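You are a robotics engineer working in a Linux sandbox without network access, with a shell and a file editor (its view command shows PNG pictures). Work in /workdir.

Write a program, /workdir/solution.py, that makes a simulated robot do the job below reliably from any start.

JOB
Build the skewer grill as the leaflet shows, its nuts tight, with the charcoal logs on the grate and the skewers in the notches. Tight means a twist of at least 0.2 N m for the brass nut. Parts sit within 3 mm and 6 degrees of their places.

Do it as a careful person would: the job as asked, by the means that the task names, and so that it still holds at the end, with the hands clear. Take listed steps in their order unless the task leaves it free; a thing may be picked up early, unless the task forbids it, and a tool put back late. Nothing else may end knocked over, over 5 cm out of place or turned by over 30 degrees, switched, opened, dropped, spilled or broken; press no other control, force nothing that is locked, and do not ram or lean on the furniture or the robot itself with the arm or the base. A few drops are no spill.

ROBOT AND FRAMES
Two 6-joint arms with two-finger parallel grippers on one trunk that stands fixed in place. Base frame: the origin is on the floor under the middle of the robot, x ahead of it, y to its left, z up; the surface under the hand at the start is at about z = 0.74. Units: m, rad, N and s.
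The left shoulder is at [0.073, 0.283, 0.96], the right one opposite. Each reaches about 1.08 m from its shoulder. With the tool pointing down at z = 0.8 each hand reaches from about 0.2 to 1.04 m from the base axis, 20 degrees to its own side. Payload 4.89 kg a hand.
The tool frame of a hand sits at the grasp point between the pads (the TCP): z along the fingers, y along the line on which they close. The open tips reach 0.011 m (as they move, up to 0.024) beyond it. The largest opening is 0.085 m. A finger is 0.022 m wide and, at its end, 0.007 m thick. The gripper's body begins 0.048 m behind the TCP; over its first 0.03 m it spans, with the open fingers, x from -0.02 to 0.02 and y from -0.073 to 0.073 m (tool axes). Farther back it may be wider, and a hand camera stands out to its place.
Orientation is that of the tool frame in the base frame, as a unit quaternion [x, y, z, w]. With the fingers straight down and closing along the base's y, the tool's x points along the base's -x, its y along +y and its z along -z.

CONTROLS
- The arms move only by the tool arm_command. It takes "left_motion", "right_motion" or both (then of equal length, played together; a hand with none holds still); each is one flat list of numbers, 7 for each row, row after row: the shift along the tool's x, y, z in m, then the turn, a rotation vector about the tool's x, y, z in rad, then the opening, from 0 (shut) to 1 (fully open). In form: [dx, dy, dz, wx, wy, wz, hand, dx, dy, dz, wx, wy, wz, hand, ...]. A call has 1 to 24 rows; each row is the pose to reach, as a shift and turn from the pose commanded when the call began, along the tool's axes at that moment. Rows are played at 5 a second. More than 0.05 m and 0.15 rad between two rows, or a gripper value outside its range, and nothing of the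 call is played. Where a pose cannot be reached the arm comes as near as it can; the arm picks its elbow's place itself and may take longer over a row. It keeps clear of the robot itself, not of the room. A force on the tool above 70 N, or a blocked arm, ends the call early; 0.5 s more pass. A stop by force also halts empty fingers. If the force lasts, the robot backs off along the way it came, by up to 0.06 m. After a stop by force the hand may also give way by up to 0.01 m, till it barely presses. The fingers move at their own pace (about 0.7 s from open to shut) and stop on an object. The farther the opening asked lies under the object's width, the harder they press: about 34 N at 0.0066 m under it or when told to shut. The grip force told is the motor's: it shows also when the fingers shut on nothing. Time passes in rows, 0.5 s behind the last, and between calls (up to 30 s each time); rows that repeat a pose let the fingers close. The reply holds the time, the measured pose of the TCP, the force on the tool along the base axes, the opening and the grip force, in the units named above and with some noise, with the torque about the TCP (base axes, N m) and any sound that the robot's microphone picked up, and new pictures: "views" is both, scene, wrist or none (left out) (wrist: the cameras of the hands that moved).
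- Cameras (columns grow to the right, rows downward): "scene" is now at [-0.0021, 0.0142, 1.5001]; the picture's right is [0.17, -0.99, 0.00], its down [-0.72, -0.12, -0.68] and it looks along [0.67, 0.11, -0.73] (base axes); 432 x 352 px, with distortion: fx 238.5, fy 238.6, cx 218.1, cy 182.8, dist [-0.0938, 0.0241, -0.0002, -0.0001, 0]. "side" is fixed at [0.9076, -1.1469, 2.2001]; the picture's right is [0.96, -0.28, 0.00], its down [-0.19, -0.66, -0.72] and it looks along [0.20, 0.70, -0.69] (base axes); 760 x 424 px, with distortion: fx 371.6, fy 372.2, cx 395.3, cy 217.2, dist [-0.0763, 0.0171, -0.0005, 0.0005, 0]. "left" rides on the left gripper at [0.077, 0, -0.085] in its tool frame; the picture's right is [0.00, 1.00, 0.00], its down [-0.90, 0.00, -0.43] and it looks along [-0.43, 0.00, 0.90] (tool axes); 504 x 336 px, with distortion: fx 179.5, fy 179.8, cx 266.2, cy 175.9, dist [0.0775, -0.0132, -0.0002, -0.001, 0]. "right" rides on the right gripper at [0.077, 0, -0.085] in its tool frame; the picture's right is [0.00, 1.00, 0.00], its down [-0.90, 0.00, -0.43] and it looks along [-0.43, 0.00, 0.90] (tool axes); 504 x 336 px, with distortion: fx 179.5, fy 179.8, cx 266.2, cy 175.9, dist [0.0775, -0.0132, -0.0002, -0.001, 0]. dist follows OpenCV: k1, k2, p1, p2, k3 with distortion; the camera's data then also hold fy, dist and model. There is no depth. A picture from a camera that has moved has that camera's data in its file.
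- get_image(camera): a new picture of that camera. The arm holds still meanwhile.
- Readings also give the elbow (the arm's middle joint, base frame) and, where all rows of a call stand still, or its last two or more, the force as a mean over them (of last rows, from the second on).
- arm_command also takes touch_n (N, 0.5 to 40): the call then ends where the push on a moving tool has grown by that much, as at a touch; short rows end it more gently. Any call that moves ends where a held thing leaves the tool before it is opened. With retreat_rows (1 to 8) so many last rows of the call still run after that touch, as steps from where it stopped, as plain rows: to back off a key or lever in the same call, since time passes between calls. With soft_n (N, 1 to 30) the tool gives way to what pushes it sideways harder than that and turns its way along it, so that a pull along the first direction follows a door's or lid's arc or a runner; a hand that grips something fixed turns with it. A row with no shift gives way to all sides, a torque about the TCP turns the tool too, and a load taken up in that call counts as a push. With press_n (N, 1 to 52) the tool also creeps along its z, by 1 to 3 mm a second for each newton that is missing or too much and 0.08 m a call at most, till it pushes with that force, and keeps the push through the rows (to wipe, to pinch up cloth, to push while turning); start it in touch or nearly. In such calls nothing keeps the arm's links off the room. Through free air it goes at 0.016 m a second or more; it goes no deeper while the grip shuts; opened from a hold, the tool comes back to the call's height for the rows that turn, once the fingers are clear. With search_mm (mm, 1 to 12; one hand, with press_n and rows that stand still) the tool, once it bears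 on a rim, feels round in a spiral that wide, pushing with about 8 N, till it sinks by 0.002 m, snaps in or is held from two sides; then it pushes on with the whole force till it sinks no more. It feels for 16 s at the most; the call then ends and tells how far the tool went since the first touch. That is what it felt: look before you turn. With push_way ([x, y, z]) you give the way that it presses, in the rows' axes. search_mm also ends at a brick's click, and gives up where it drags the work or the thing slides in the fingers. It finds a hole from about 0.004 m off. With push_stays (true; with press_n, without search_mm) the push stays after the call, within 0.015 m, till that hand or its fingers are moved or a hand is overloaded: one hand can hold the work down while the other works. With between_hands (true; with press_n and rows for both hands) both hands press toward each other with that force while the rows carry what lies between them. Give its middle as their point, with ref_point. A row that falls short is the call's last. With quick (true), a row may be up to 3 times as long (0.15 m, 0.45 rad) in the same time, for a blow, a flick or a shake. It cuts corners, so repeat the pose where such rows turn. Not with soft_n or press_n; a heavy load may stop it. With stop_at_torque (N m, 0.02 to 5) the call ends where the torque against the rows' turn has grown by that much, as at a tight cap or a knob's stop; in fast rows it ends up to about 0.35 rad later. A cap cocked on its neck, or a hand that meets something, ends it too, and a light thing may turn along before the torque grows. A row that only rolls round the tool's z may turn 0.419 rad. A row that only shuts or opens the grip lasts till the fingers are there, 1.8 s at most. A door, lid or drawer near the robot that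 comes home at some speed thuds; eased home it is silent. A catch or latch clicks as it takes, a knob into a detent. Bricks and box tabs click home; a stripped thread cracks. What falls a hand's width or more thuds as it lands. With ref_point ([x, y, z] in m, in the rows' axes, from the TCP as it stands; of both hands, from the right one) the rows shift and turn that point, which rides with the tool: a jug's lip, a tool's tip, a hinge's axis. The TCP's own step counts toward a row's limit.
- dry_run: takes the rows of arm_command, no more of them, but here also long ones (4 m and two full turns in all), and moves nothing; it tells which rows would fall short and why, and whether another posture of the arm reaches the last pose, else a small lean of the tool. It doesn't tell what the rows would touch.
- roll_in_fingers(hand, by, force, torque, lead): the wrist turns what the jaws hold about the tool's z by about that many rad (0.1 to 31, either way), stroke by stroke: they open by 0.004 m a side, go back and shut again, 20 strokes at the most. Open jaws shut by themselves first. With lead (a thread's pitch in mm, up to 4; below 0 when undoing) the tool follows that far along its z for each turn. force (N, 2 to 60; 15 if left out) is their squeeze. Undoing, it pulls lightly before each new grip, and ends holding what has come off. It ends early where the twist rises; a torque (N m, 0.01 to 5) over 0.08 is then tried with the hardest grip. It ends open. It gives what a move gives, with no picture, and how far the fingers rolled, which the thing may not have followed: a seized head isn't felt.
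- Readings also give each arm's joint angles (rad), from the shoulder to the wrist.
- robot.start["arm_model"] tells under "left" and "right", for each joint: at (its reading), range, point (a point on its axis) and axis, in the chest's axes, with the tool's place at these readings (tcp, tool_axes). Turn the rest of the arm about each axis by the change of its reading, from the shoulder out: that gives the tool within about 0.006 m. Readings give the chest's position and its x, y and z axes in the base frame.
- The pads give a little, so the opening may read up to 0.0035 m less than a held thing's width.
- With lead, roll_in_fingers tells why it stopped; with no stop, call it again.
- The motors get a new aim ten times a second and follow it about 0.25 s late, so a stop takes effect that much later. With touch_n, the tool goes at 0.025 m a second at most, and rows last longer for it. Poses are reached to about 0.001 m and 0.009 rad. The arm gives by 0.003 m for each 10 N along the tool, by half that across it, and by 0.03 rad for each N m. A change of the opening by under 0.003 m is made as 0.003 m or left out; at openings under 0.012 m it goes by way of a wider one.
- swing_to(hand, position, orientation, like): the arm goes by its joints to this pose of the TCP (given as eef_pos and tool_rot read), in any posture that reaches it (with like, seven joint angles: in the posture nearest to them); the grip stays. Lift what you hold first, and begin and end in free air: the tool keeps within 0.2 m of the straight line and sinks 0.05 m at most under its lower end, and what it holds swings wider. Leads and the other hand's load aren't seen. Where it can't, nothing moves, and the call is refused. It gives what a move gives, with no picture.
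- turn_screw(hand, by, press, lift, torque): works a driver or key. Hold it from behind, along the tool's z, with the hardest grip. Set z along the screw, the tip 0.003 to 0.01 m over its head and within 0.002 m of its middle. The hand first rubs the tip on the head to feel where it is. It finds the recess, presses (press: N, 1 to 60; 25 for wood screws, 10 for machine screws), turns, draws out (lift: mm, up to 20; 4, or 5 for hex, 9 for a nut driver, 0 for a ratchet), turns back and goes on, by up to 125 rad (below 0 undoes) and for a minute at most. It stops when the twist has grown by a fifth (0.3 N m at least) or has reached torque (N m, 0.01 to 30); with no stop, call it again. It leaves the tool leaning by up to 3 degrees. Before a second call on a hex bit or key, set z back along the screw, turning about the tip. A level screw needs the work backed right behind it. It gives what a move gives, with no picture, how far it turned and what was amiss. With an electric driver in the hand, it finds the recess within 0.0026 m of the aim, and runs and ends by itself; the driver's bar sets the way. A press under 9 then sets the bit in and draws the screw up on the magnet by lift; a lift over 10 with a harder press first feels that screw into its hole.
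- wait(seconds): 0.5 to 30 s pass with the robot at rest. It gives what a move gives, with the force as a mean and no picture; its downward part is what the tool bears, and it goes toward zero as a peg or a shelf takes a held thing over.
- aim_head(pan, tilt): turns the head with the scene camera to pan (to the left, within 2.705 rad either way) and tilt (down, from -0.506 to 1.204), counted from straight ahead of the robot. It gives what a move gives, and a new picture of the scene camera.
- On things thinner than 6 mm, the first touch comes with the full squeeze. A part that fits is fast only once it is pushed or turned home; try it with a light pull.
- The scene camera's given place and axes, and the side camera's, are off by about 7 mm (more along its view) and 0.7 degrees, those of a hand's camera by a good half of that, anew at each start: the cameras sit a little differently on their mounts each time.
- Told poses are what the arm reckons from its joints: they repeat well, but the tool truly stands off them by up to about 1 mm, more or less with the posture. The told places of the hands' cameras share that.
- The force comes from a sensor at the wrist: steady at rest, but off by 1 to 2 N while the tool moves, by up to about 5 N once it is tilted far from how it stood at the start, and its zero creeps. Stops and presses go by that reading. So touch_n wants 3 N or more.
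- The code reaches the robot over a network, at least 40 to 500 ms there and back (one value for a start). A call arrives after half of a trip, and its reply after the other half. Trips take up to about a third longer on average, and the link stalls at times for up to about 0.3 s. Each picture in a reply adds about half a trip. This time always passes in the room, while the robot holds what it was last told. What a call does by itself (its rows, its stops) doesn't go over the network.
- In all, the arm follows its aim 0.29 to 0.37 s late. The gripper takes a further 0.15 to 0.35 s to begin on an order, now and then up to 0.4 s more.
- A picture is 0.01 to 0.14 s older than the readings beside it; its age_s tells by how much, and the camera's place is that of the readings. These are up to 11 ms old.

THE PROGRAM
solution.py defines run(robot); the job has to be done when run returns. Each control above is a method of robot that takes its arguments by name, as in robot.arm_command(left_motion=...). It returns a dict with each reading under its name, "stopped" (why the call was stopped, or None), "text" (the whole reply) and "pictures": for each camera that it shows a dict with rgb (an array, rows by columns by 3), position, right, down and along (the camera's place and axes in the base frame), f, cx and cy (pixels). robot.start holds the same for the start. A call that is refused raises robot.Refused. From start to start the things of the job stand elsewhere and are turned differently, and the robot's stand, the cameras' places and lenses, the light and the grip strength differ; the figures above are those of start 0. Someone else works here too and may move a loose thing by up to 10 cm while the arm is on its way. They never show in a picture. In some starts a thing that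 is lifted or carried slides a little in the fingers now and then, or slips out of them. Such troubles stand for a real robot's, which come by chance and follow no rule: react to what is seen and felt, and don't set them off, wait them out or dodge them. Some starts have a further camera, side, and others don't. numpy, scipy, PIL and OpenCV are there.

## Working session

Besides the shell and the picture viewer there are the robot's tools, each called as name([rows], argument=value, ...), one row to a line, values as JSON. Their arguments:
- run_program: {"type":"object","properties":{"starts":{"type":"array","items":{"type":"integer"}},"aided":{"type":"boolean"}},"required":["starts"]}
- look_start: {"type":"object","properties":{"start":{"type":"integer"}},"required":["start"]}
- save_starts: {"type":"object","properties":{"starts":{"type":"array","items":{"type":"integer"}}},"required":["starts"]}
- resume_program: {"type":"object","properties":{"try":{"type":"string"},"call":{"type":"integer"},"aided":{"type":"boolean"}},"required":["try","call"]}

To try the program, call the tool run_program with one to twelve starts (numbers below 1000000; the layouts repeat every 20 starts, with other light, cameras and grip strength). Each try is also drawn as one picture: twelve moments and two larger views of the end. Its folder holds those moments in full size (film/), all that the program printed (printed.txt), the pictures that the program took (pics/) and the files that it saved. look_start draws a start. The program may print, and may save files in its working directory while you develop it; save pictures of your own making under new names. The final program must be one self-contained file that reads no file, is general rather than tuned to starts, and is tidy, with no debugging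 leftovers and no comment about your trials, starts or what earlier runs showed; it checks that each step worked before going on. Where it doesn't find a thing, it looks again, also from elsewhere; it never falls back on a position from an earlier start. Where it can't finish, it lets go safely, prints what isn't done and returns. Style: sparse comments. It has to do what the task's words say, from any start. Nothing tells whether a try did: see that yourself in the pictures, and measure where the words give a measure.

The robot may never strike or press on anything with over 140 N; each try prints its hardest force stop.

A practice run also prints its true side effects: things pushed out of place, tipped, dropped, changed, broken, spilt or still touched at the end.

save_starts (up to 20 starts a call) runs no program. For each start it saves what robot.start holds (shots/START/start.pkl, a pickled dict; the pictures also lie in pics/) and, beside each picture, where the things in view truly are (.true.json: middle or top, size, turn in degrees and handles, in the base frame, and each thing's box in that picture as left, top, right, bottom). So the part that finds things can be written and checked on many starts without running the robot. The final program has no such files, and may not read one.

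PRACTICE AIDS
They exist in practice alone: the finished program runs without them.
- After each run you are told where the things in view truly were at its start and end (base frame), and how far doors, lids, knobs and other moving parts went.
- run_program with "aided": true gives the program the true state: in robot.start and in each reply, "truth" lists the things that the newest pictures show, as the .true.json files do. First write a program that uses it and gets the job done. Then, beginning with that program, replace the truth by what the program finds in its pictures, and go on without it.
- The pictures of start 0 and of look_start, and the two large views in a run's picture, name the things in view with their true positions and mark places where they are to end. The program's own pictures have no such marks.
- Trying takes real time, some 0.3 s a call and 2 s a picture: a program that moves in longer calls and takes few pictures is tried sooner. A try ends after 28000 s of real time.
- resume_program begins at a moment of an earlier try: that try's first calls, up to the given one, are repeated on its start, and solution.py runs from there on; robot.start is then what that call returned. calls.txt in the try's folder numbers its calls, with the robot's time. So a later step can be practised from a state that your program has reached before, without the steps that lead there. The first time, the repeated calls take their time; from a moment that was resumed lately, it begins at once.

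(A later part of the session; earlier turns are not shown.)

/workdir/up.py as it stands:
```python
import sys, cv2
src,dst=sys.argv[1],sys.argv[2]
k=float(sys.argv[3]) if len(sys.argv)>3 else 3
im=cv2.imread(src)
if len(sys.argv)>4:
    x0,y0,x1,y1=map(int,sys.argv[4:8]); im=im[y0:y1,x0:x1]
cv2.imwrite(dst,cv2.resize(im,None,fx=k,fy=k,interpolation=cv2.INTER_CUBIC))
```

View /workdir/view/m0.png

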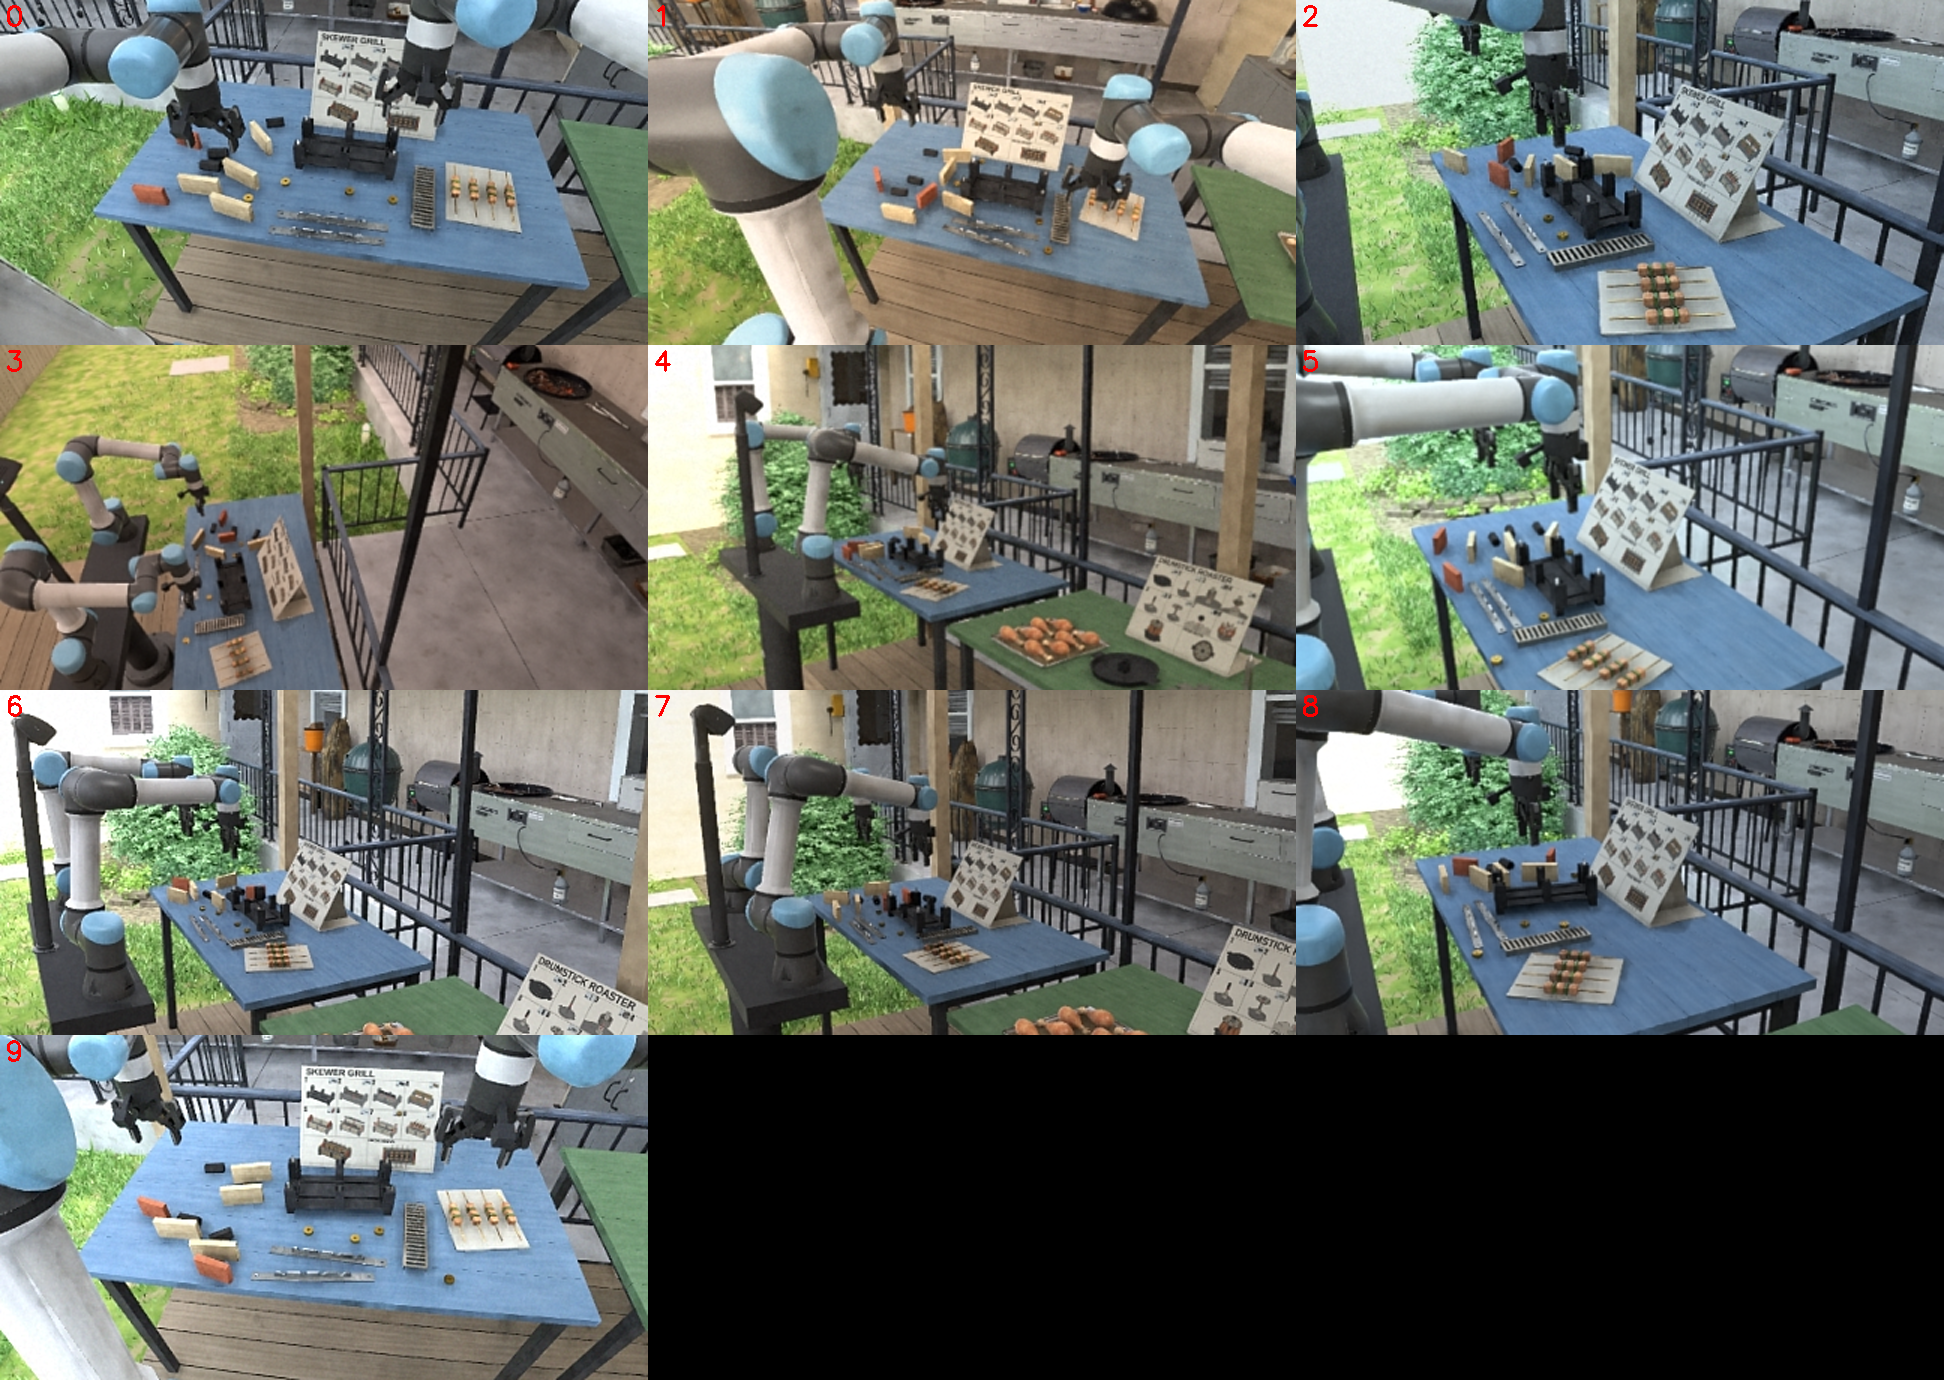

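View /workdir/view/m1.png

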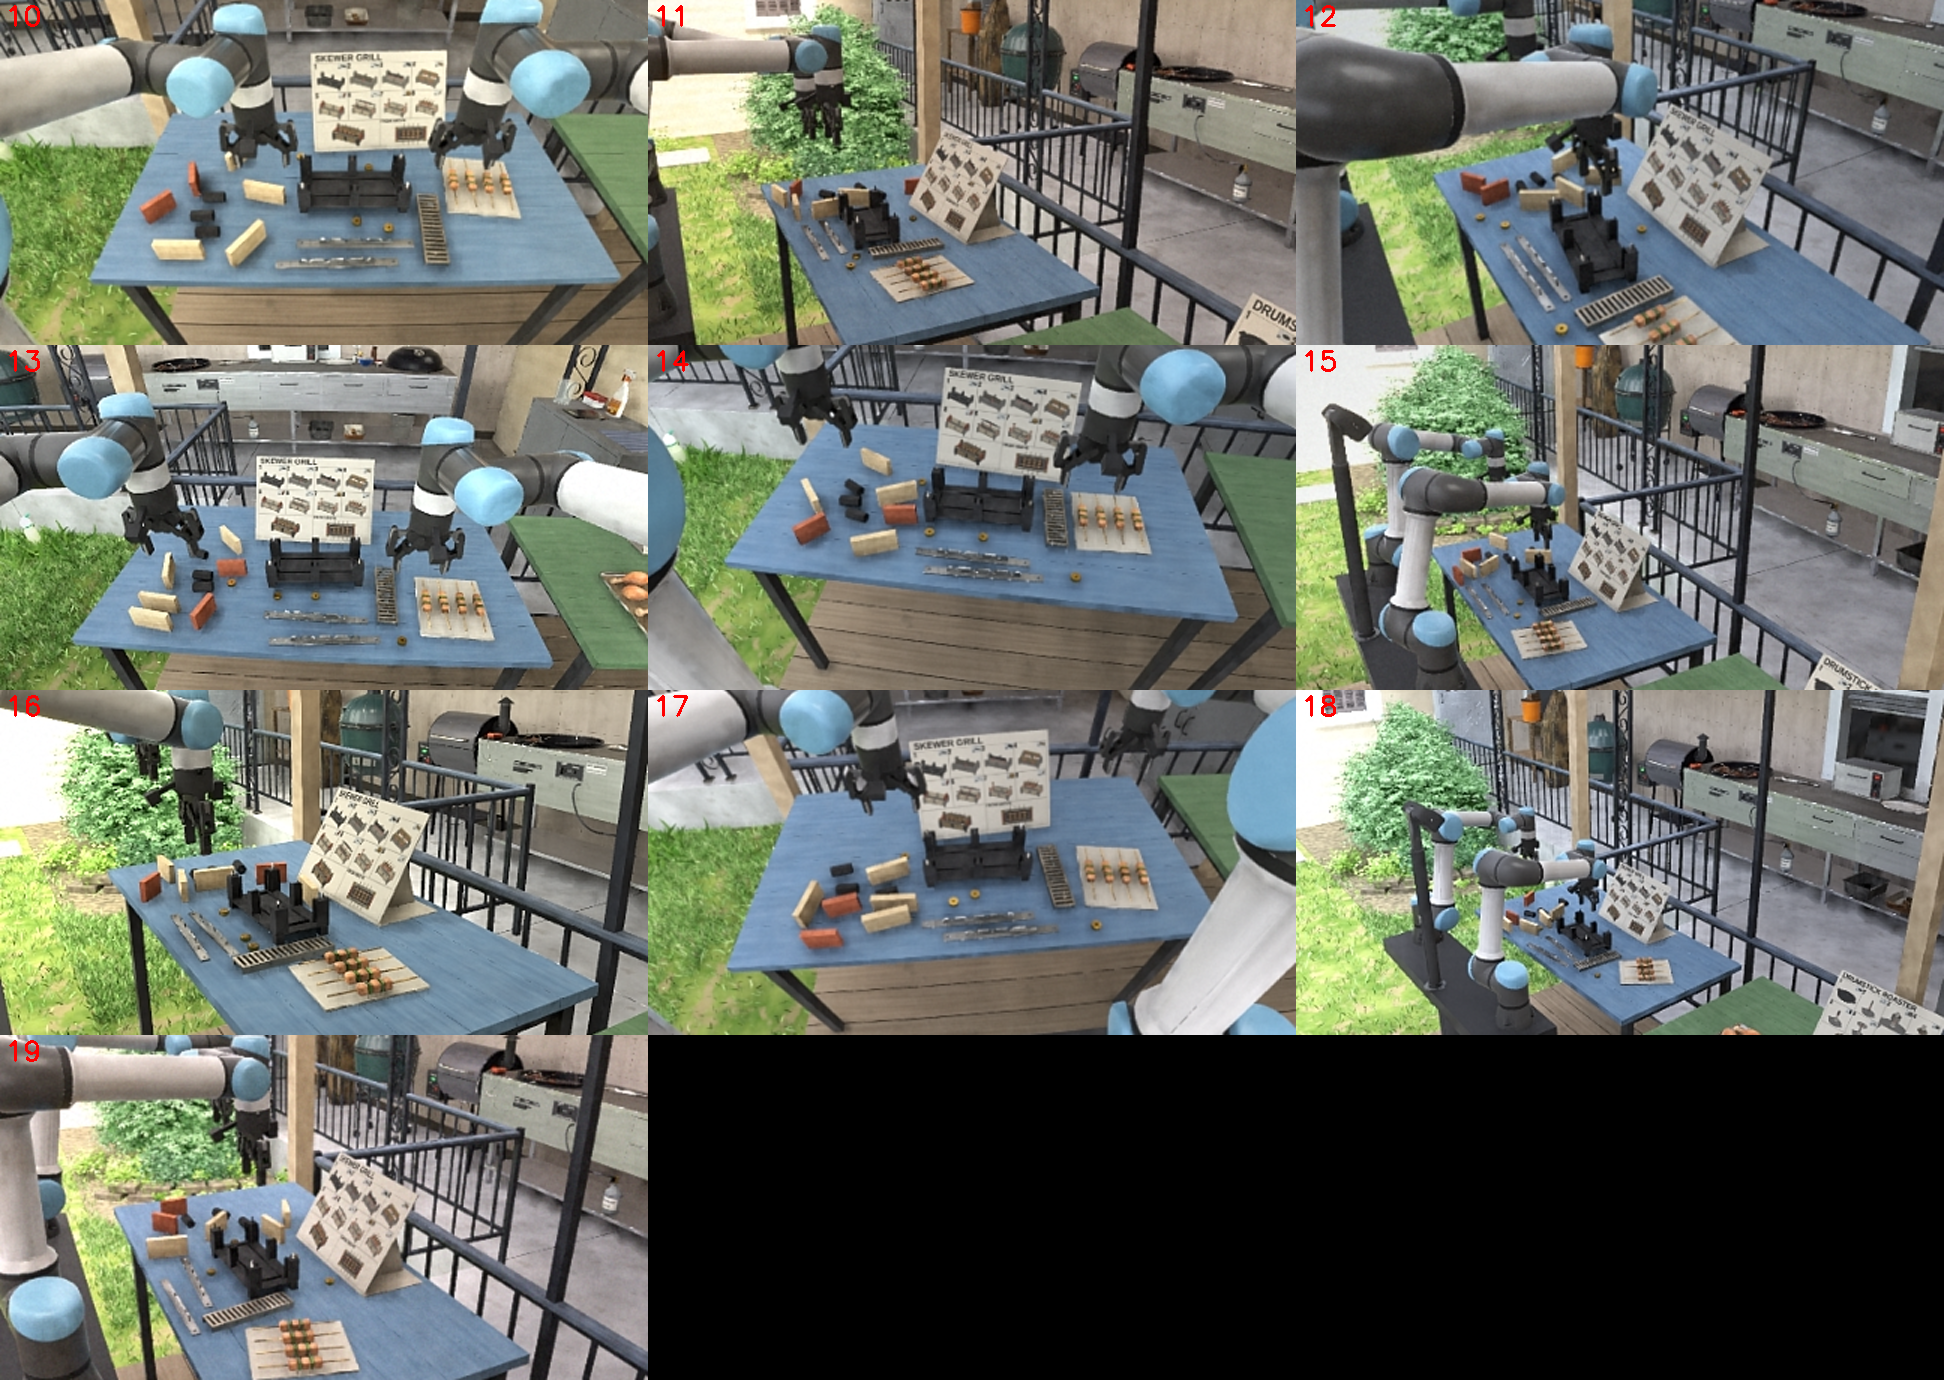

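look_start(start=8)

```text
t: 0.0
left_eef_pos: [0.5308, 0.3611, 1.0916]
left_tool_rot: [0.001, 1.0, 0.001, 0.0]
left_force: [0.0, 0.0, 0.0]
left_ft_torque: [0.0, 0.0, 0.0]
left_opening: 0.0852
left_grip_force: 0.0
left_joint angles: [-0.161, -0.079, 0.0, 1.778, 1.698, 1.573, -0.162]
left_elbow: [0.028, 0.408, 1.3839]
right_eef_pos: [0.5494, -0.1121, 1.0263]
right_tool_rot: [0.0, 1.0, 0.0, 0.001]
right_force: [0.0, 0.0, 0.0]
right_ft_torque: [0.0, 0.0, 0.0]
right_opening: 0.0852
right_grip_force: 0.0
right_joint angles: [0.328, 0.202, 0.0, 1.648, 1.85, 1.571, 0.328]
right_elbow: [0.1389, -0.3859, 1.376]
chest position: [-0.0001, -0.0, 0.96]
chest axes: [[1.0, 0.0, 0.0], [0.0, 1.0, 0.0], [0.0, 0.0, 1.0]]
pictures: runs/002_start8/pics/000_scene.png, runs/002_start8/pics/000_right.png, runs/002_start8/pics/000_left.png, runs/002_start8/pics/000_side.png
```

```bash
cd /workdir; python3 - <<'E'
import json,glob,pickle, numpy as np
for s in range(20):
    st=pickle.load(open(f'/workdir/shots/{s}/start.pkl','rb'))
    for c in ['left','right']:
        p=st['pictures'][c]
        tp=np.array(st[c+'_eef_pos'])
        print(s,c,p['rgb'].shape,p['f'],p['fy'] if 'fy' in p else None,p['cx'],p['cy'],p.get('dist'),p.get('model'),np.round(p['position']-tp,3),np.round(p['along'],2),np.round(p['right'],2))
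E
```

```text
0 left (336, 504, 3) 179.5 179.8 266.2 175.9 [ 0.0775 -0.0132 -0.0002 -0.001   0.    ] radial [-0.078 -0.001  0.085] [ 0.43  0.   -0.9 ] [-0.  1.  0.]
0 right (336, 504, 3) 179.5 179.8 266.2 175.9 [ 0.0775 -0.0132 -0.0002 -0.001   0.    ] radial [-0.078  0.001  0.086] [ 0.43  0.   -0.9 ] [-0.  1.  0.]
1 left (336, 504, 3) 179.5 179.8 266.2 175.9 [ 0.0775 -0.0132 -0.0002 -0.001   0.    ] radial [-0.077 -0.001  0.085] [ 0.43 -0.   -0.9 ] [-0.  1. -0.]
1 right (336, 504, 3) 179.5 179.8 266.2 175.9 [ 0.0775 -0.0132 -0.0002 -0.001   0.    ] radial [-0.078 -0.     0.085] [ 0.43  0.   -0.9 ] [-0.  1.  0.]
2 left (336, 504, 3) 179.5 179.8 266.2 175.9 [ 0.0775 -0.0132 -0.0002 -0.001   0.    ] radial [-0.078  0.001  0.084] [ 0.43 -0.   -0.9 ] [-0.  1. -0.]
2 right (336, 504, 3) 179.5 179.8 266.2 175.9 [ 0.0775 -0.0132 -0.0002 -0.001   0.    ] radial [-0.076  0.001  0.086] [ 0.43 -0.   -0.9 ] [-0.  1. -0.]
3 left (336, 504, 3) 179.5 179.8 266.2 175.9 [ 0.0775 -0.0132 -0.0002 -0.001   0.    ] radial [-0.077  0.001  0.084] [ 0.43  0.   -0.9 ] [-0.  1.  0.]
3 right (336, 504, 3) 179.5 179.8 266.2 175.9 [ 0.0775 -0.0132 -0.0002 -0.001   0.    ] radial [-0.075  0.     0.086] [ 0.43  0.   -0.9 ] [0. 1. 0.]
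4 left (336, 504, 3) 179.5 179.8 266.2 175.9 [ 0.0775 -0.0132 -0.0002 -0.001   0.    ] radial [-0.076  0.001  0.084] [ 0.43  0.   -0.9 ] [-0.  1.  0.]
4 right (336, 504, 3) 179.5 179.8 266.2 175.9 [ 0.0775 -0.0132 -0.0002 -0.001   0.    ] radial [-0.076 -0.001  0.085] [ 0.43 -0.   -0.9 ] [-0.  1. -0.]
5 left (336, 504, 3) 179.5 179.8 266.2 175.9 [ 0.0775 -0.0132 -0.0002 -0.001   0.    ] radial [-0.078  0.     0.085] [ 0.43 -0.   -0.9 ] [0.01 1.   0.  ]
5 right (336, 504, 3) 179.5 179.8 266.2 175.9 [ 0.0775 -0.0132 -0.0002 -0.001   0.    ] radial [-0.077  0.002  0.086] [ 0.43 -0.   -0.9 ] [0. 1. 0.]
6 left (336, 504, 3) 179.5 179.8 266.2 175.9 [ 0.0775 -0.0132 -0.0002 -0.001   0.    ] radial [-0.076  0.     0.085] [ 0.43 -0.   -0.9 ] [ 0.  1. -0.]
6 right (336, 504, 3) 179.5 179.8 266.2 175.9 [ 0.0775 -0.0132 -0.0002 -0.001   0.    ] radial [-0.076 -0.002  0.086] [ 0.43 -0.   -0.9 ] [-0.  1. -0.]
7 left (336, 504, 3) 179.5 179.8 266.2 175.9 [ 0.0775 -0.0132 -0.0002 -0.001   0.    ] radial [-0.077 -0.001  0.084] [ 0.43  0.   -0.9 ] [-0.  1.  0.]
7 right (336, 504, 3) 179.5 179.8 266.2 175.9 [ 0.0775 -0.0132 -0.0002 -0.001   0.    ] radial [-0.078  0.001  0.085] [ 0.43  0.   -0.9 ] [-0.  1.  0.]
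8 left (336, 504, 3) 179.5 179.8 266.2 175.9 [ 0.0775 -0.0132 -0.0002 -0.001   0.    ] radial [-0.078  0.     0.085] [ 0.43  0.   -0.9 ] [0. 1. 0.]
8 right (336, 504, 3) 179.5 179.8 266.2 175.9 [ 0.0775 -0.0132 -0.0002 -0.001   0.    ] radial [-0.077  0.002  0.086] [ 0.43 -0.   -0.9 ] [ 0.  1. -0.]
9 left (336, 504, 3) 179.5 179.8 266.2 175.9 [ 0.0775 -0.0132 -0.0002 -0.001   0.    ] radial [-0.077  0.001  0.085] [ 0.43  0.   -0.9 ] [0. 1. 0.]
9 right (336, 504, 3) 179.5 179.8 266.2 175.9 [ 0.0775 -0.0132 -0.0002 -0.001   0.    ] radial [-0.075  0.     0.085] [ 0.43  0.   -0.9 ] [0. 1. 0.]
10 left (336, 504, 3) 179.5 179.8 266.2 175.9 [ 0.0775 -0.0132 -0.0002 -0.001   0.    ] radial [-0.078  0.     0.085] [ 0.43  0.   -0.9 ] [-0.  1.  0.]
10 right (336, 504, 3) 179.5 179.8 266.2 175.9 [ 0.0775 -0.0132 -0.0002 -0.001   0.    ] radial [-0.077  0.001  0.085] [ 0.43  0.   -0.9 ] [-0.  1.  0.]
11 left (336, 504, 3) 179.5 179.8 266.2 175.9 [ 0.0775 -0.0132 -0.0002 -0.001   0.    ] radial [-0.076 -0.001  0.085] [ 0.43  0.   -0.9 ] [-0.  1.  0.]
11 right (336, 504, 3) 179.5 179.8 266.2 175.9 [ 0.0775 -0.0132 -0.0002 -0.001   0.    ] radial [-0.078 -0.001  0.086] [ 0.43  0.   -0.9 ] [-0.  1.  0.]
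12 left (336, 504, 3) 179.5 179.8 266.2 175.9 [ 0.0775 -0.0132 -0.0002 -0.001   0.    ] radial [-0.077  0.001  0.085] [ 0.43 -0.   -0.9 ] [ 0.  1. -0.]
12 right (336, 504, 3) 179.5 179.8 266.2 175.9 [ 0.0775 -0.0132 -0.0002 -0.001   0.    ] radial [-0.075  0.     0.085] [ 0.43 -0.   -0.9 ] [ 0.  1. -0.]
13 left (336, 504, 3) 179.5 179.8 266.2 175.9 [ 0.0775 -0.0132 -0.0002 -0.001   0.    ] radial [-0.076  0.     0.085] [ 0.43 -0.   -0.9 ] [ 0.  1. -0.]
13 right (336, 504, 3) 179.5 179.8 266.2 175.9 [ 0.0775 -0.0132 -0.0002 -0.001   0.    ] radial [-0.076 -0.002  0.086] [ 0.43  0.   -0.9 ] [0. 1. 0.]
14 left (336, 504, 3) 179.5 179.8 266.2 175.9 [ 0.0775 -0.0132 -0.0002 -0.001   0.    ] radial [-0.076 -0.     0.085] [ 0.43  0.   -0.9 ] [0. 1. 0.]
14 right (336, 504, 3) 179.5 179.8 266.2 175.9 [ 0.0775 -0.0132 -0.0002 -0.001   0.    ] radial [-0.077 -0.001  0.086] [ 0.43 -0.   -0.9 ] [0. 1. 0.]
15 left (336, 504, 3) 179.5 179.8 266.2 175.9 [ 0.0775 -0.0132 -0.0002 -0.001   0.    ] radial [-0.077 -0.001  0.084] [ 0.43  0.   -0.9 ] [-0.  1. -0.]
15 right (336, 504, 3) 179.5 179.8 266.2 175.9 [ 0.0775 -0.0132 -0.0002 -0.001   0.    ] radial [-0.079 -0.001  0.086] [ 0.43  0.   -0.9 ] [0. 1. 0.]
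16 left (336, 504, 3) 179.5 179.8 266.2 175.9 [ 0.0775 -0.0132 -0.0002 -0.001   0.    ] radial [-0.078 -0.     0.084] [ 0.43 -0.   -0.9 ] [ 0.  1. -0.]
16 right (336, 504, 3) 179.5 179.8 266.2 175.9 [ 0.0775 -0.0132 -0.0002 -0.001   0.    ] radial [-0.077  0.002  0.086] [ 0.43  0.   -0.9 ] [-0.  1.  0.]
17 left (336, 504, 3) 179.5 179.8 266.2 175.9 [ 0.0775 -0.0132 -0.0002 -0.001   0.    ] radial [-0.078 -0.001  0.084] [ 0.43 -0.   -0.9 ] [ 0.  1. -0.]
17 right (336, 504, 3) 179.5 179.8 266.2 175.9 [ 0.0775 -0.0132 -0.0002 -0.001   0.    ] radial [-0.077 -0.002  0.086] [ 0.43 -0.   -0.9 ] [ 0.  1. -0.]
18 left (336, 504, 3) 179.5 179.8 266.2 175.9 [ 0.0775 -0.0132 -0.0002 -0.001   0.    ] radial [-0.077 -0.001  0.085] [ 0.43 -0.   -0.9 ] [0. 1. 0.]
18 right (336, 504, 3) 179.5 179.8 266.2 175.9 [ 0.0775 -0.0132 -0.0002 -0.001   0.    ] radial [-0.078  0.     0.086] [ 0.43  0.   -0.9 ] [-0.  1.  0.]
19 left (336, 504, 3) 179.5 179.8 266.2 175.9 [ 0.0775 -0.0132 -0.0002 -0.001   0.    ] radial [-0.077 -0.001  0.085] [ 0.43  0.   -0.9 ] [-0.  1. -0.]
19 right (336, 504, 3) 179.5 179.8 266.2 175.9 [ 0.0775 -0.0132 -0.0002 -0.001   0.    ] radial [-0.079 -0.001  0.086] [ 0.43  0.   -0.9 ] [0. 1. 0.]
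```

View /workdir/runs/002_start8/pics/000_right.png

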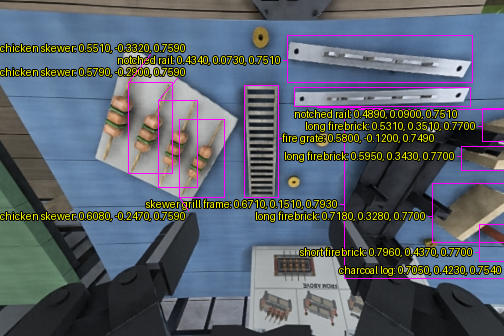

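```bash
cd /workdir; ls -R runs | head -30; python3 - <<'E'
import json,glob,pickle, numpy as np, matplotlib
E
python3 -m pip list 2>/dev/null
```

```text
runs:
002_start8

runs/002_start8:
pics

runs/002_start8/pics:
000_left.json
000_left.png
000_right.json
000_right.png
000_scene.json
000_scene.png
000_side.json
000_side.pngTraceback (most recent call last):
  File "<stdin>", line 1, in <module>
ModuleNotFoundError: No module named 'matplotlib'
```

```bash
cd /workdir; cat > geo.py <<'E'
import numpy as np, cv2, json, pickle
def load(path):
    d=json.load(open(path.replace('.png','.json')))
    d={k:(np.array(v,float) if isinstance(v,list) else v) for k,v in d.items()}
    d['rgb']=cv2.imread(path)[:,:,::-1].copy()
    return d
def Rc(p):
    R=np.array([p['right'],p['down'],p['along']]); u,s,v=np.linalg.svd(R); return u@v
def K(p): return np.array([[p['f'],0,p['cx']],[0,p.get('fy',p['f']),p['cy']],[0,0,1]])
def proj(p,X):
    X=np.atleast_2d(X); c=(X-p['position'])@Rc(p).T
    x,y=c[:,0]/c[:,2],c[:,1]/c[:,2]
    k1,k2,p1,p2,k3=p.get('dist',np.zeros(5)); r2=x*x+y*y; g=1+k1*r2+k2*r2*r2+k3*r2**3
    xd=x*g+2*p1*x*y+p2*(r2+2*x*x); yd=y*g+p1*(r2+2*y*y)+2*p2*x*y
    return np.stack([p['f']*xd+p['cx'],p.get('fy',p['f'])*yd+p['cy']],1)
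def ray(p,uv):
    uv=np.atleast_2d(np.array(uv,float))
    n=cv2.undistortPointsIter(uv[:,None],K(p),np.array(p.get('dist',np.zeros(5))),None,None,(3,50,1e-9))[:,0]
    d=np.c_[n,np.ones(len(n))]@Rc(p); return d/np.linalg.norm(d,axis=1,keepdims=True)
def onz(p,uv,z):
    d=ray(p,uv); return p['position']+d*((z-p['position'][2])/d[:,2:3])
def tri(obs):
    A=np.zeros((3,3));b=np.zeros(3)
    for p,uv in obs:
        d=ray(p,uv)[0];M=np.eye(3)-np.outer(d,d);A+=M;b+=M@p['position']
    return np.linalg.solve(A,b)
E
python3 - <<'E'
from geo import *
r=load('shots/0/pics/000_right.png');s=load('shots/0/pics/000_scene.png')
print(onz(r,[[668/3,738/3],[1020/3,740/3]],0.74))
print(onz(s,[[50+958/4,80+293/4],[50+628/4,80+255/4]],0.74))
sd=load('shots/0/pics/000_side.png')
print(ray(s,[[50+650/4,80+3/4]]), ray(r,[[635/3,970/3]]))
E
python3 up.py shots/0/pics/000_side.png view/a.png 5 230 180 420 400
```

```text
[[ 0.94925754 -0.20136876  0.74      ]
 [ 0.9502666   0.18712461  0.74      ]]
[[ 0.95034672 -0.18449475  0.74      ]
 [ 0.95437864  0.23391232  0.74      ]]
[[ 0.89954278  0.17435453 -0.40052877]] [[ 0.87298628 -0.22085541 -0.4348768 ]]
```

View /workdir/view/a.png

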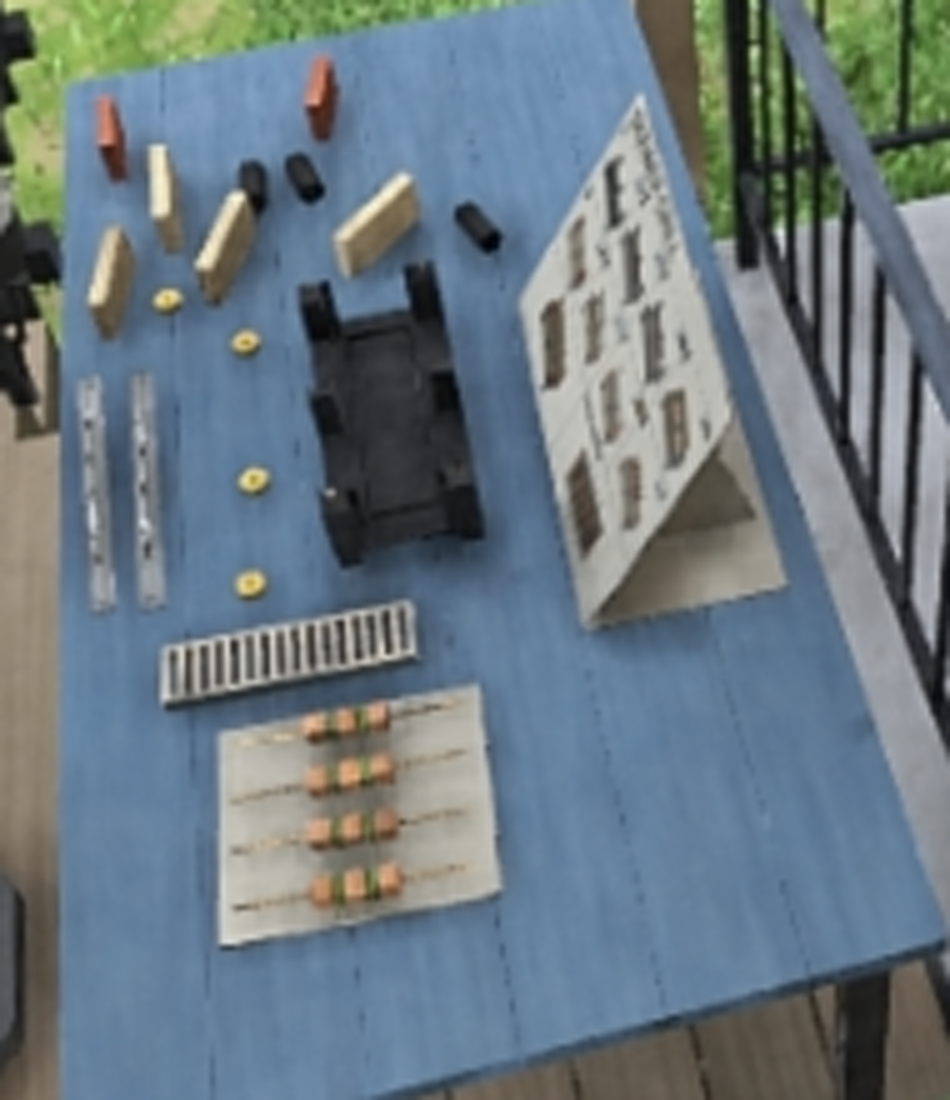

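```bash
cd /workdir; python3 - <<'E'
from geo import *
r=load('shots/0/pics/000_right.png');s=load('shots/0/pics/000_scene.png')
sd=load('shots/0/pics/000_side.png')
print(tri([(s,[50+650/4,80+3/4]),(sd,[230+641/5,180+95/5])]))
print(onz(sd,[[230+522/5,180+305/5],[230+588/5,180+625/5],[230+788/5,180+585/5]],0.74))
E
```

```text
[1.11894947 0.2333115  1.00363255]
[[ 0.9720137   0.24204164  0.74      ]
 [ 0.96335453 -0.171464    0.74      ]
 [ 1.15151454 -0.18005288  0.74      ]]
```

```bash
cd /workdir; mkdir -p dev; cat > dev/base0.py <<'E'
import numpy as np, cv2, time, pickle
from scipy.spatial.transform import Rotation as Rot

def down(yaw=0.0, pitch=0.0, roll=0.0):
    return (Rot.from_euler('z', yaw) * Rot.from_euler('y', -pitch) * Rot.from_euler('x', roll) * Rot.from_quat([0, 1, 0, 0])).as_matrix()

class Arm:
    def __init__(s, robot, side):
        s.r, s.side, s.grip = robot, side, 1.0
        s.take(robot.start)
    def take(s, rep):
        s.rep = rep
        s.p = np.array(rep[s.side + '_eef_pos']); s.R = Rot.from_quat(rep[s.side + '_tool_rot']).as_matrix()
        s.f = np.array(rep[s.side + '_force']); s.open = rep[s.side + '_opening']
    def go(s, p, R=None, grip=None, step=0.04, turn=0.14, hold=0, **kw):
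        p = np.array(p, float); R = s.R if R is None else R
        if grip is not None: s.grip = grip
        while True:
            d = s.R.T @ (p - s.p); w = Rot.from_matrix(s.R.T @ R).as_rotvec()
            n = max(1, int(np.ceil(max(np.linalg.norm(d) / step, np.linalg.norm(w) / turn))))
            m = min(n, 24 - hold)
            rows = [[*(d * i / n), *(w * i / n), s.grip] for i in range(1, m + 1)]
            k = dict(kw)
            if m < n: k.pop('views', None)
            else: rows += [rows[-1]] * hold
            rep = s.r.arm_command(**{s.side + '_motion': [float(x) for r in rows for x in r]}, **k)
            s.take(rep)
            if m == n or rep['stopped']: break
        print(s.side, 't', rep['t'], 'err', np.round((s.p - p) * 1000, 1), np.round(Rot.from_matrix(s.R.T @ R).as_rotvec() * 1000, 1), 'F', s.f, rep['stopped'])
        return rep
E
cat dev/base0.py > solution.py; cat >> solution.py <<'E'
CAM = np.array([0.077, 0, -0.085])
def run(robot):
    L, Rr = Arm(robot, 'left'), Arm(robot, 'right')
    rep = L.go([0.45, 0.55, 1.1], down())
    print(rep['text']); print(rep.keys())
    n = np.array([-0.866, 0, 0.5]); u = np.array([0.5, 0, 0.866])
    R = down(0, np.radians(30))
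    Rr.go([0.8, 0.025, 1.1], R)
    for h, ys in ((0.22, (0.18, 0.075, -0.03, -0.13)), (0.125, (-0.13, -0.03, 0.075, 0.18))):
        for y in ys:
            cam = np.array([0.955, y, 0.74]) + u * (h - 0.012) + n * 0.158
            rep = Rr.go(cam - R @ CAM, R, views='wrist', hold=1)
    print(rep['text'])
    R = down(0, np.radians(15))
    Rr.go(Rr.p + [-0.02, 0, 0.03], R)
    for y in (0.13, -0.08):
        Rr.go([0.96, y, 0.875], R, views='wrist', hold=1)
    Rr.go([0.85, 0, 1.0], down())
    for yaw, xy in ((0, (0.81, 0.079)), (0, (0.81, 0.19)), (0, (0.81, -0.03)), (0, (0.86, 0.079)), (0, (0.86, 0.19)), (0, (0.86, -0.03)), (0, (0.9, 0.079)), (0, (0.9, 0.2)), (0, (0.9, -0.05)), (0, (0.76, 0.079)), (0, (0.76, 0.2)), (0, (0.76, -0.05)),
                    (90, (0.81, -0.05)), (90, (0.81, 0.03)), (90, (0.81, 0.13)), (90, (0.81, 0.22)), (90, (0.81, 0.29)), (90, (0.76, 0.03)), (90, (0.86, 0.03))):
        Rr.go([*xy, 0.875], down(np.radians(yaw)), views='wrist', hold=1)
    Rr.go([0.68, 0.0, 0.95], down())
    for xy in ((0.69, 0.02), (0.6, 0.09), (0.6, 0.2), (0.6, -0.02), (0.52, 0.09), (0.47, 0.09), (0.62, -0.155), (0.72, -0.155), (0.8, -0.155), (0.78, -0.27), (0.78, -0.37), (0.7, -0.32)):
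        Rr.go([*xy, 0.83 if xy[1] > 0.1 or xy[0] > 0.75 else 0.80], down(), views='wrist', hold=1)
    Rr.go([0.6, -0.3, 1.0], down(), views='both')
E
```

```text
(no output)
```

run_program(starts=[0], aided=true)

```text
start 0: the program ran to its end; ended at 80 s after 47 calls; force stops 0; side effects: none; picture: runs/003_start0/film.png
truly, at the start (base frame, m): skewer grill frame middle [0.811, 0.079, 0.793], turned 90.0 degrees; long firebrick middle [0.542, 0.346, 0.77], turned 80.0 degrees; long firebrick middle [0.602, 0.462, 0.77], turned 91.0 degrees; long firebrick middle [0.664, 0.363, 0.77], turned 67.0 degrees; long firebrick middle [0.828, 0.353, 0.77], turned -136.0 degrees; short firebrick middle [0.543, 0.581, 0.77], turned 92.0 degrees; short firebrick middle [0.786, 0.584, 0.77], turned 78.0 degrees; fire grate middle [0.689, -0.155, 0.749], turned -3.0 degrees; charcoal log middle [0.696, 0.473, 0.754], turned 90.0 degrees; charcoal log middle [0.753, 0.471, 0.754], turned -32.0 degrees; charcoal log middle [0.934, 0.337, 0.754], turned -35.0 degrees; notched rail middle [0.516, 0.091, 0.751], turned -88.0 degrees; notched rail middle [0.565, 0.084, 0.751], turned -89.0 degrees; chicken skewer middle [0.734, -0.244, 0.759], turned -93.0 degrees; chicken skewer middle [0.731, -0.295, 0.759], turned -92.0 degrees; chicken skewer middle [0.728, -0.346, 0.759], turned -95.0 degrees
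truly, at the end (base frame, m): skewer grill frame middle [0.811, 0.079, 0.793], turned 90.0 degrees; long firebrick middle [0.542, 0.346, 0.77], turned 80.0 degrees; long firebrick middle [0.602, 0.462, 0.77], turned 91.0 degrees; long firebrick middle [0.664, 0.363, 0.77], turned 67.0 degrees; long firebrick middle [0.828, 0.353, 0.77], turned -136.0 degrees; short firebrick middle [0.543, 0.581, 0.77], turned 92.0 degrees; short firebrick middle [0.786, 0.584, 0.77], turned 78.0 degrees; fire grate middle [0.689, -0.155, 0.749], turned -3.0 degrees; charcoal log middle [0.696, 0.473, 0.754], turned 90.0 degrees; charcoal log middle [0.753, 0.471, 0.754], turned -32.0 degrees; charcoal log middle [0.934, 0.337, 0.754], turned -35.0 degrees; notched rail middle [0.516, 0.091, 0.751], turned -88.0 degrees; notched rail middle [0.565, 0.084, 0.751], turned -89.0 degrees; chicken skewer middle [0.734, -0.244, 0.759], turned -93.0 degrees; chicken skewer middle [0.731, -0.295, 0.759], turned -92.0 degrees; chicken skewer middle [0.728, -0.346, 0.759], turned -95.0 degrees
] [ 0.  -1.2  0. ] F [ 0.1  0.7 -0.6] None
right t 21.8 err [ 35.1 -27.2 -42.1] [ 6. 94.  2.] F [ 0.4 -0.1 -0.3] None
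right t 23.8 err [-0.6  0.3 -0.4] [-4. -4.  0.] F [-0.4 -0.2 -0.1] None
right t 25.1 err [ -1.7 -87.9  -0.5] [8. 4. 0.] F [ 0.2 -0.4 -0.1] None
right t 27.0 err [-0.6 -0.1  0.5] [-4.  2.  0.] F [0.1 0.2 0. ] None
right t 28.8 err [-16.2 -33.6   0.4] [-4.  4.  0.] F [-0.2 -0.2 -0.1] None
right t 29.8 err [ -16.9 -142.4   -0.8] [-4.  4.  0.] F [-0.1 -0.6 -0.1] None
right t 31.5 err [ 0.  -0.8  0.1] [ 8.  2. -2.] F [-0.2 -0.2 -0.3] None
right t 32.8 err [-30.1 -78.6  -1.3] [6. 2. 0.] F [ 0.5 -0.3 -0.4] None
right t 33.8 err [ -30.8 -196.6   -0.8] [6. 4. 0.] F [-0.5  0.1 -0.5] None
right t 35.1 err [-12.   16.6  -1.1] [ 6.  6. -2.] F [-0.3 -0.3 -0.4] None
right t 37.2 err [-0.2  0.7  0.5] [ 2. -2.  0.] F [ 0.2 -0.4 -0.6] None
right t 39.0 err [ -1.2 -31.9  -1.3] [ 4.  6. -2.] F [ 0.3 -0.2 -0.4] None
right t 41.4 err [-0.5  0.   1. ] [-4.  0. -2.] F [ 0.   0.2 -0.4] None
right t 44.8 err [0.2 0.2 0.1] [-0.  -2.8  1.4] F [ 0.2  0.3 -0.1] None
right t 46.3 err [-0.1  0.8  0.3] [1.4 4.2 1.4] F [ 0.3 -0.5 -0.2] None
right t 47.7 err [ -0.5 -27.3  -0.7] [-7.1  7.1  2.8] F [ 0.1  0.5 -0.4] None
right t 48.8 err [  -2.2 -114.4   -0.9] [-7.1  7.1  2.8] F [ 0.  -0.2  0.3] None
right t 49.8 err [  -3.  -181.5   -0.6] [-8.5  8.5  2.8] F [ 0.1  0.1 -0.5] None
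right t 51.6 err [ 0.3 -0.8  0. ] [-4.2 -1.4  2.8] F [ 0.   0.  -0.7] None
right t 53.1 err [-6.1 -0.9 -0.3] [-2.8  2.8 -7.1] F [ 0.  -0.2 -0.3] None
right t 56.5 err [-0.7 -0.2  0.2] [ 4.  0. -2.] F [ 0.5 -0.1 -0.4] None
right t 58.2 err [ 0.  -0.2 -0.2] [-8. -4.  8.] F [0.3 0.  0.1] None
right t 59.9 err [0.1 0.1 0. ] [0. 6. 0.] F [ 0.5 -0.4 -0.3] None
right t 61.6 err [0.7 0.2 0.7] [ 4. -8.  0.] F [-0.1 -0.2 -0.4] None
right t 63.9 err [-0.3 -0.7  0.1] [-2.  4. -2.] F [0.2 0.1 0.4] None
right t 65.7 err [-0.3  0.7 -0.2] [-4.  4.  0.] F [ 0.3  0.  -0.4] None
right t 67.2 err [ 0.6 -0.2  0. ] [ 6. -6. -2.] F [ 0.3 -0.6  0.1] None
right t 69.8 err [-0.3 -0.1  0.8] [0. 2. 0.] F [0.4 0.4 0.3] None
right t 71.5 err [-0.1 -0.1  0.4] [0. 2. 0.] F [ 0.1 -0.2 -0.4] None
right t 73.1 err [-0.1  0.3 -0.4] [-2. -2.  0.] F [ 0.  -0.2 -0.5] None
right t 74.8 err [ 0.2 -0.1  0.2] [0. 0. 0.] F [ 0.9  0.1 -0.4] None
right t 76.5 err [-0.2 -0.2 -0.1] [0. 0. 0.] F [-0.1  0.  -0.3] None
right t 78.2 err [ 0.2  0.6 -0.2] [-2.  0.  0.] F [0.3 0.  0.1] None
right t 80.2 err [ 0.  -1.   0.3] [0. 2. 0.] F [0.4 0.  0. ] None
```

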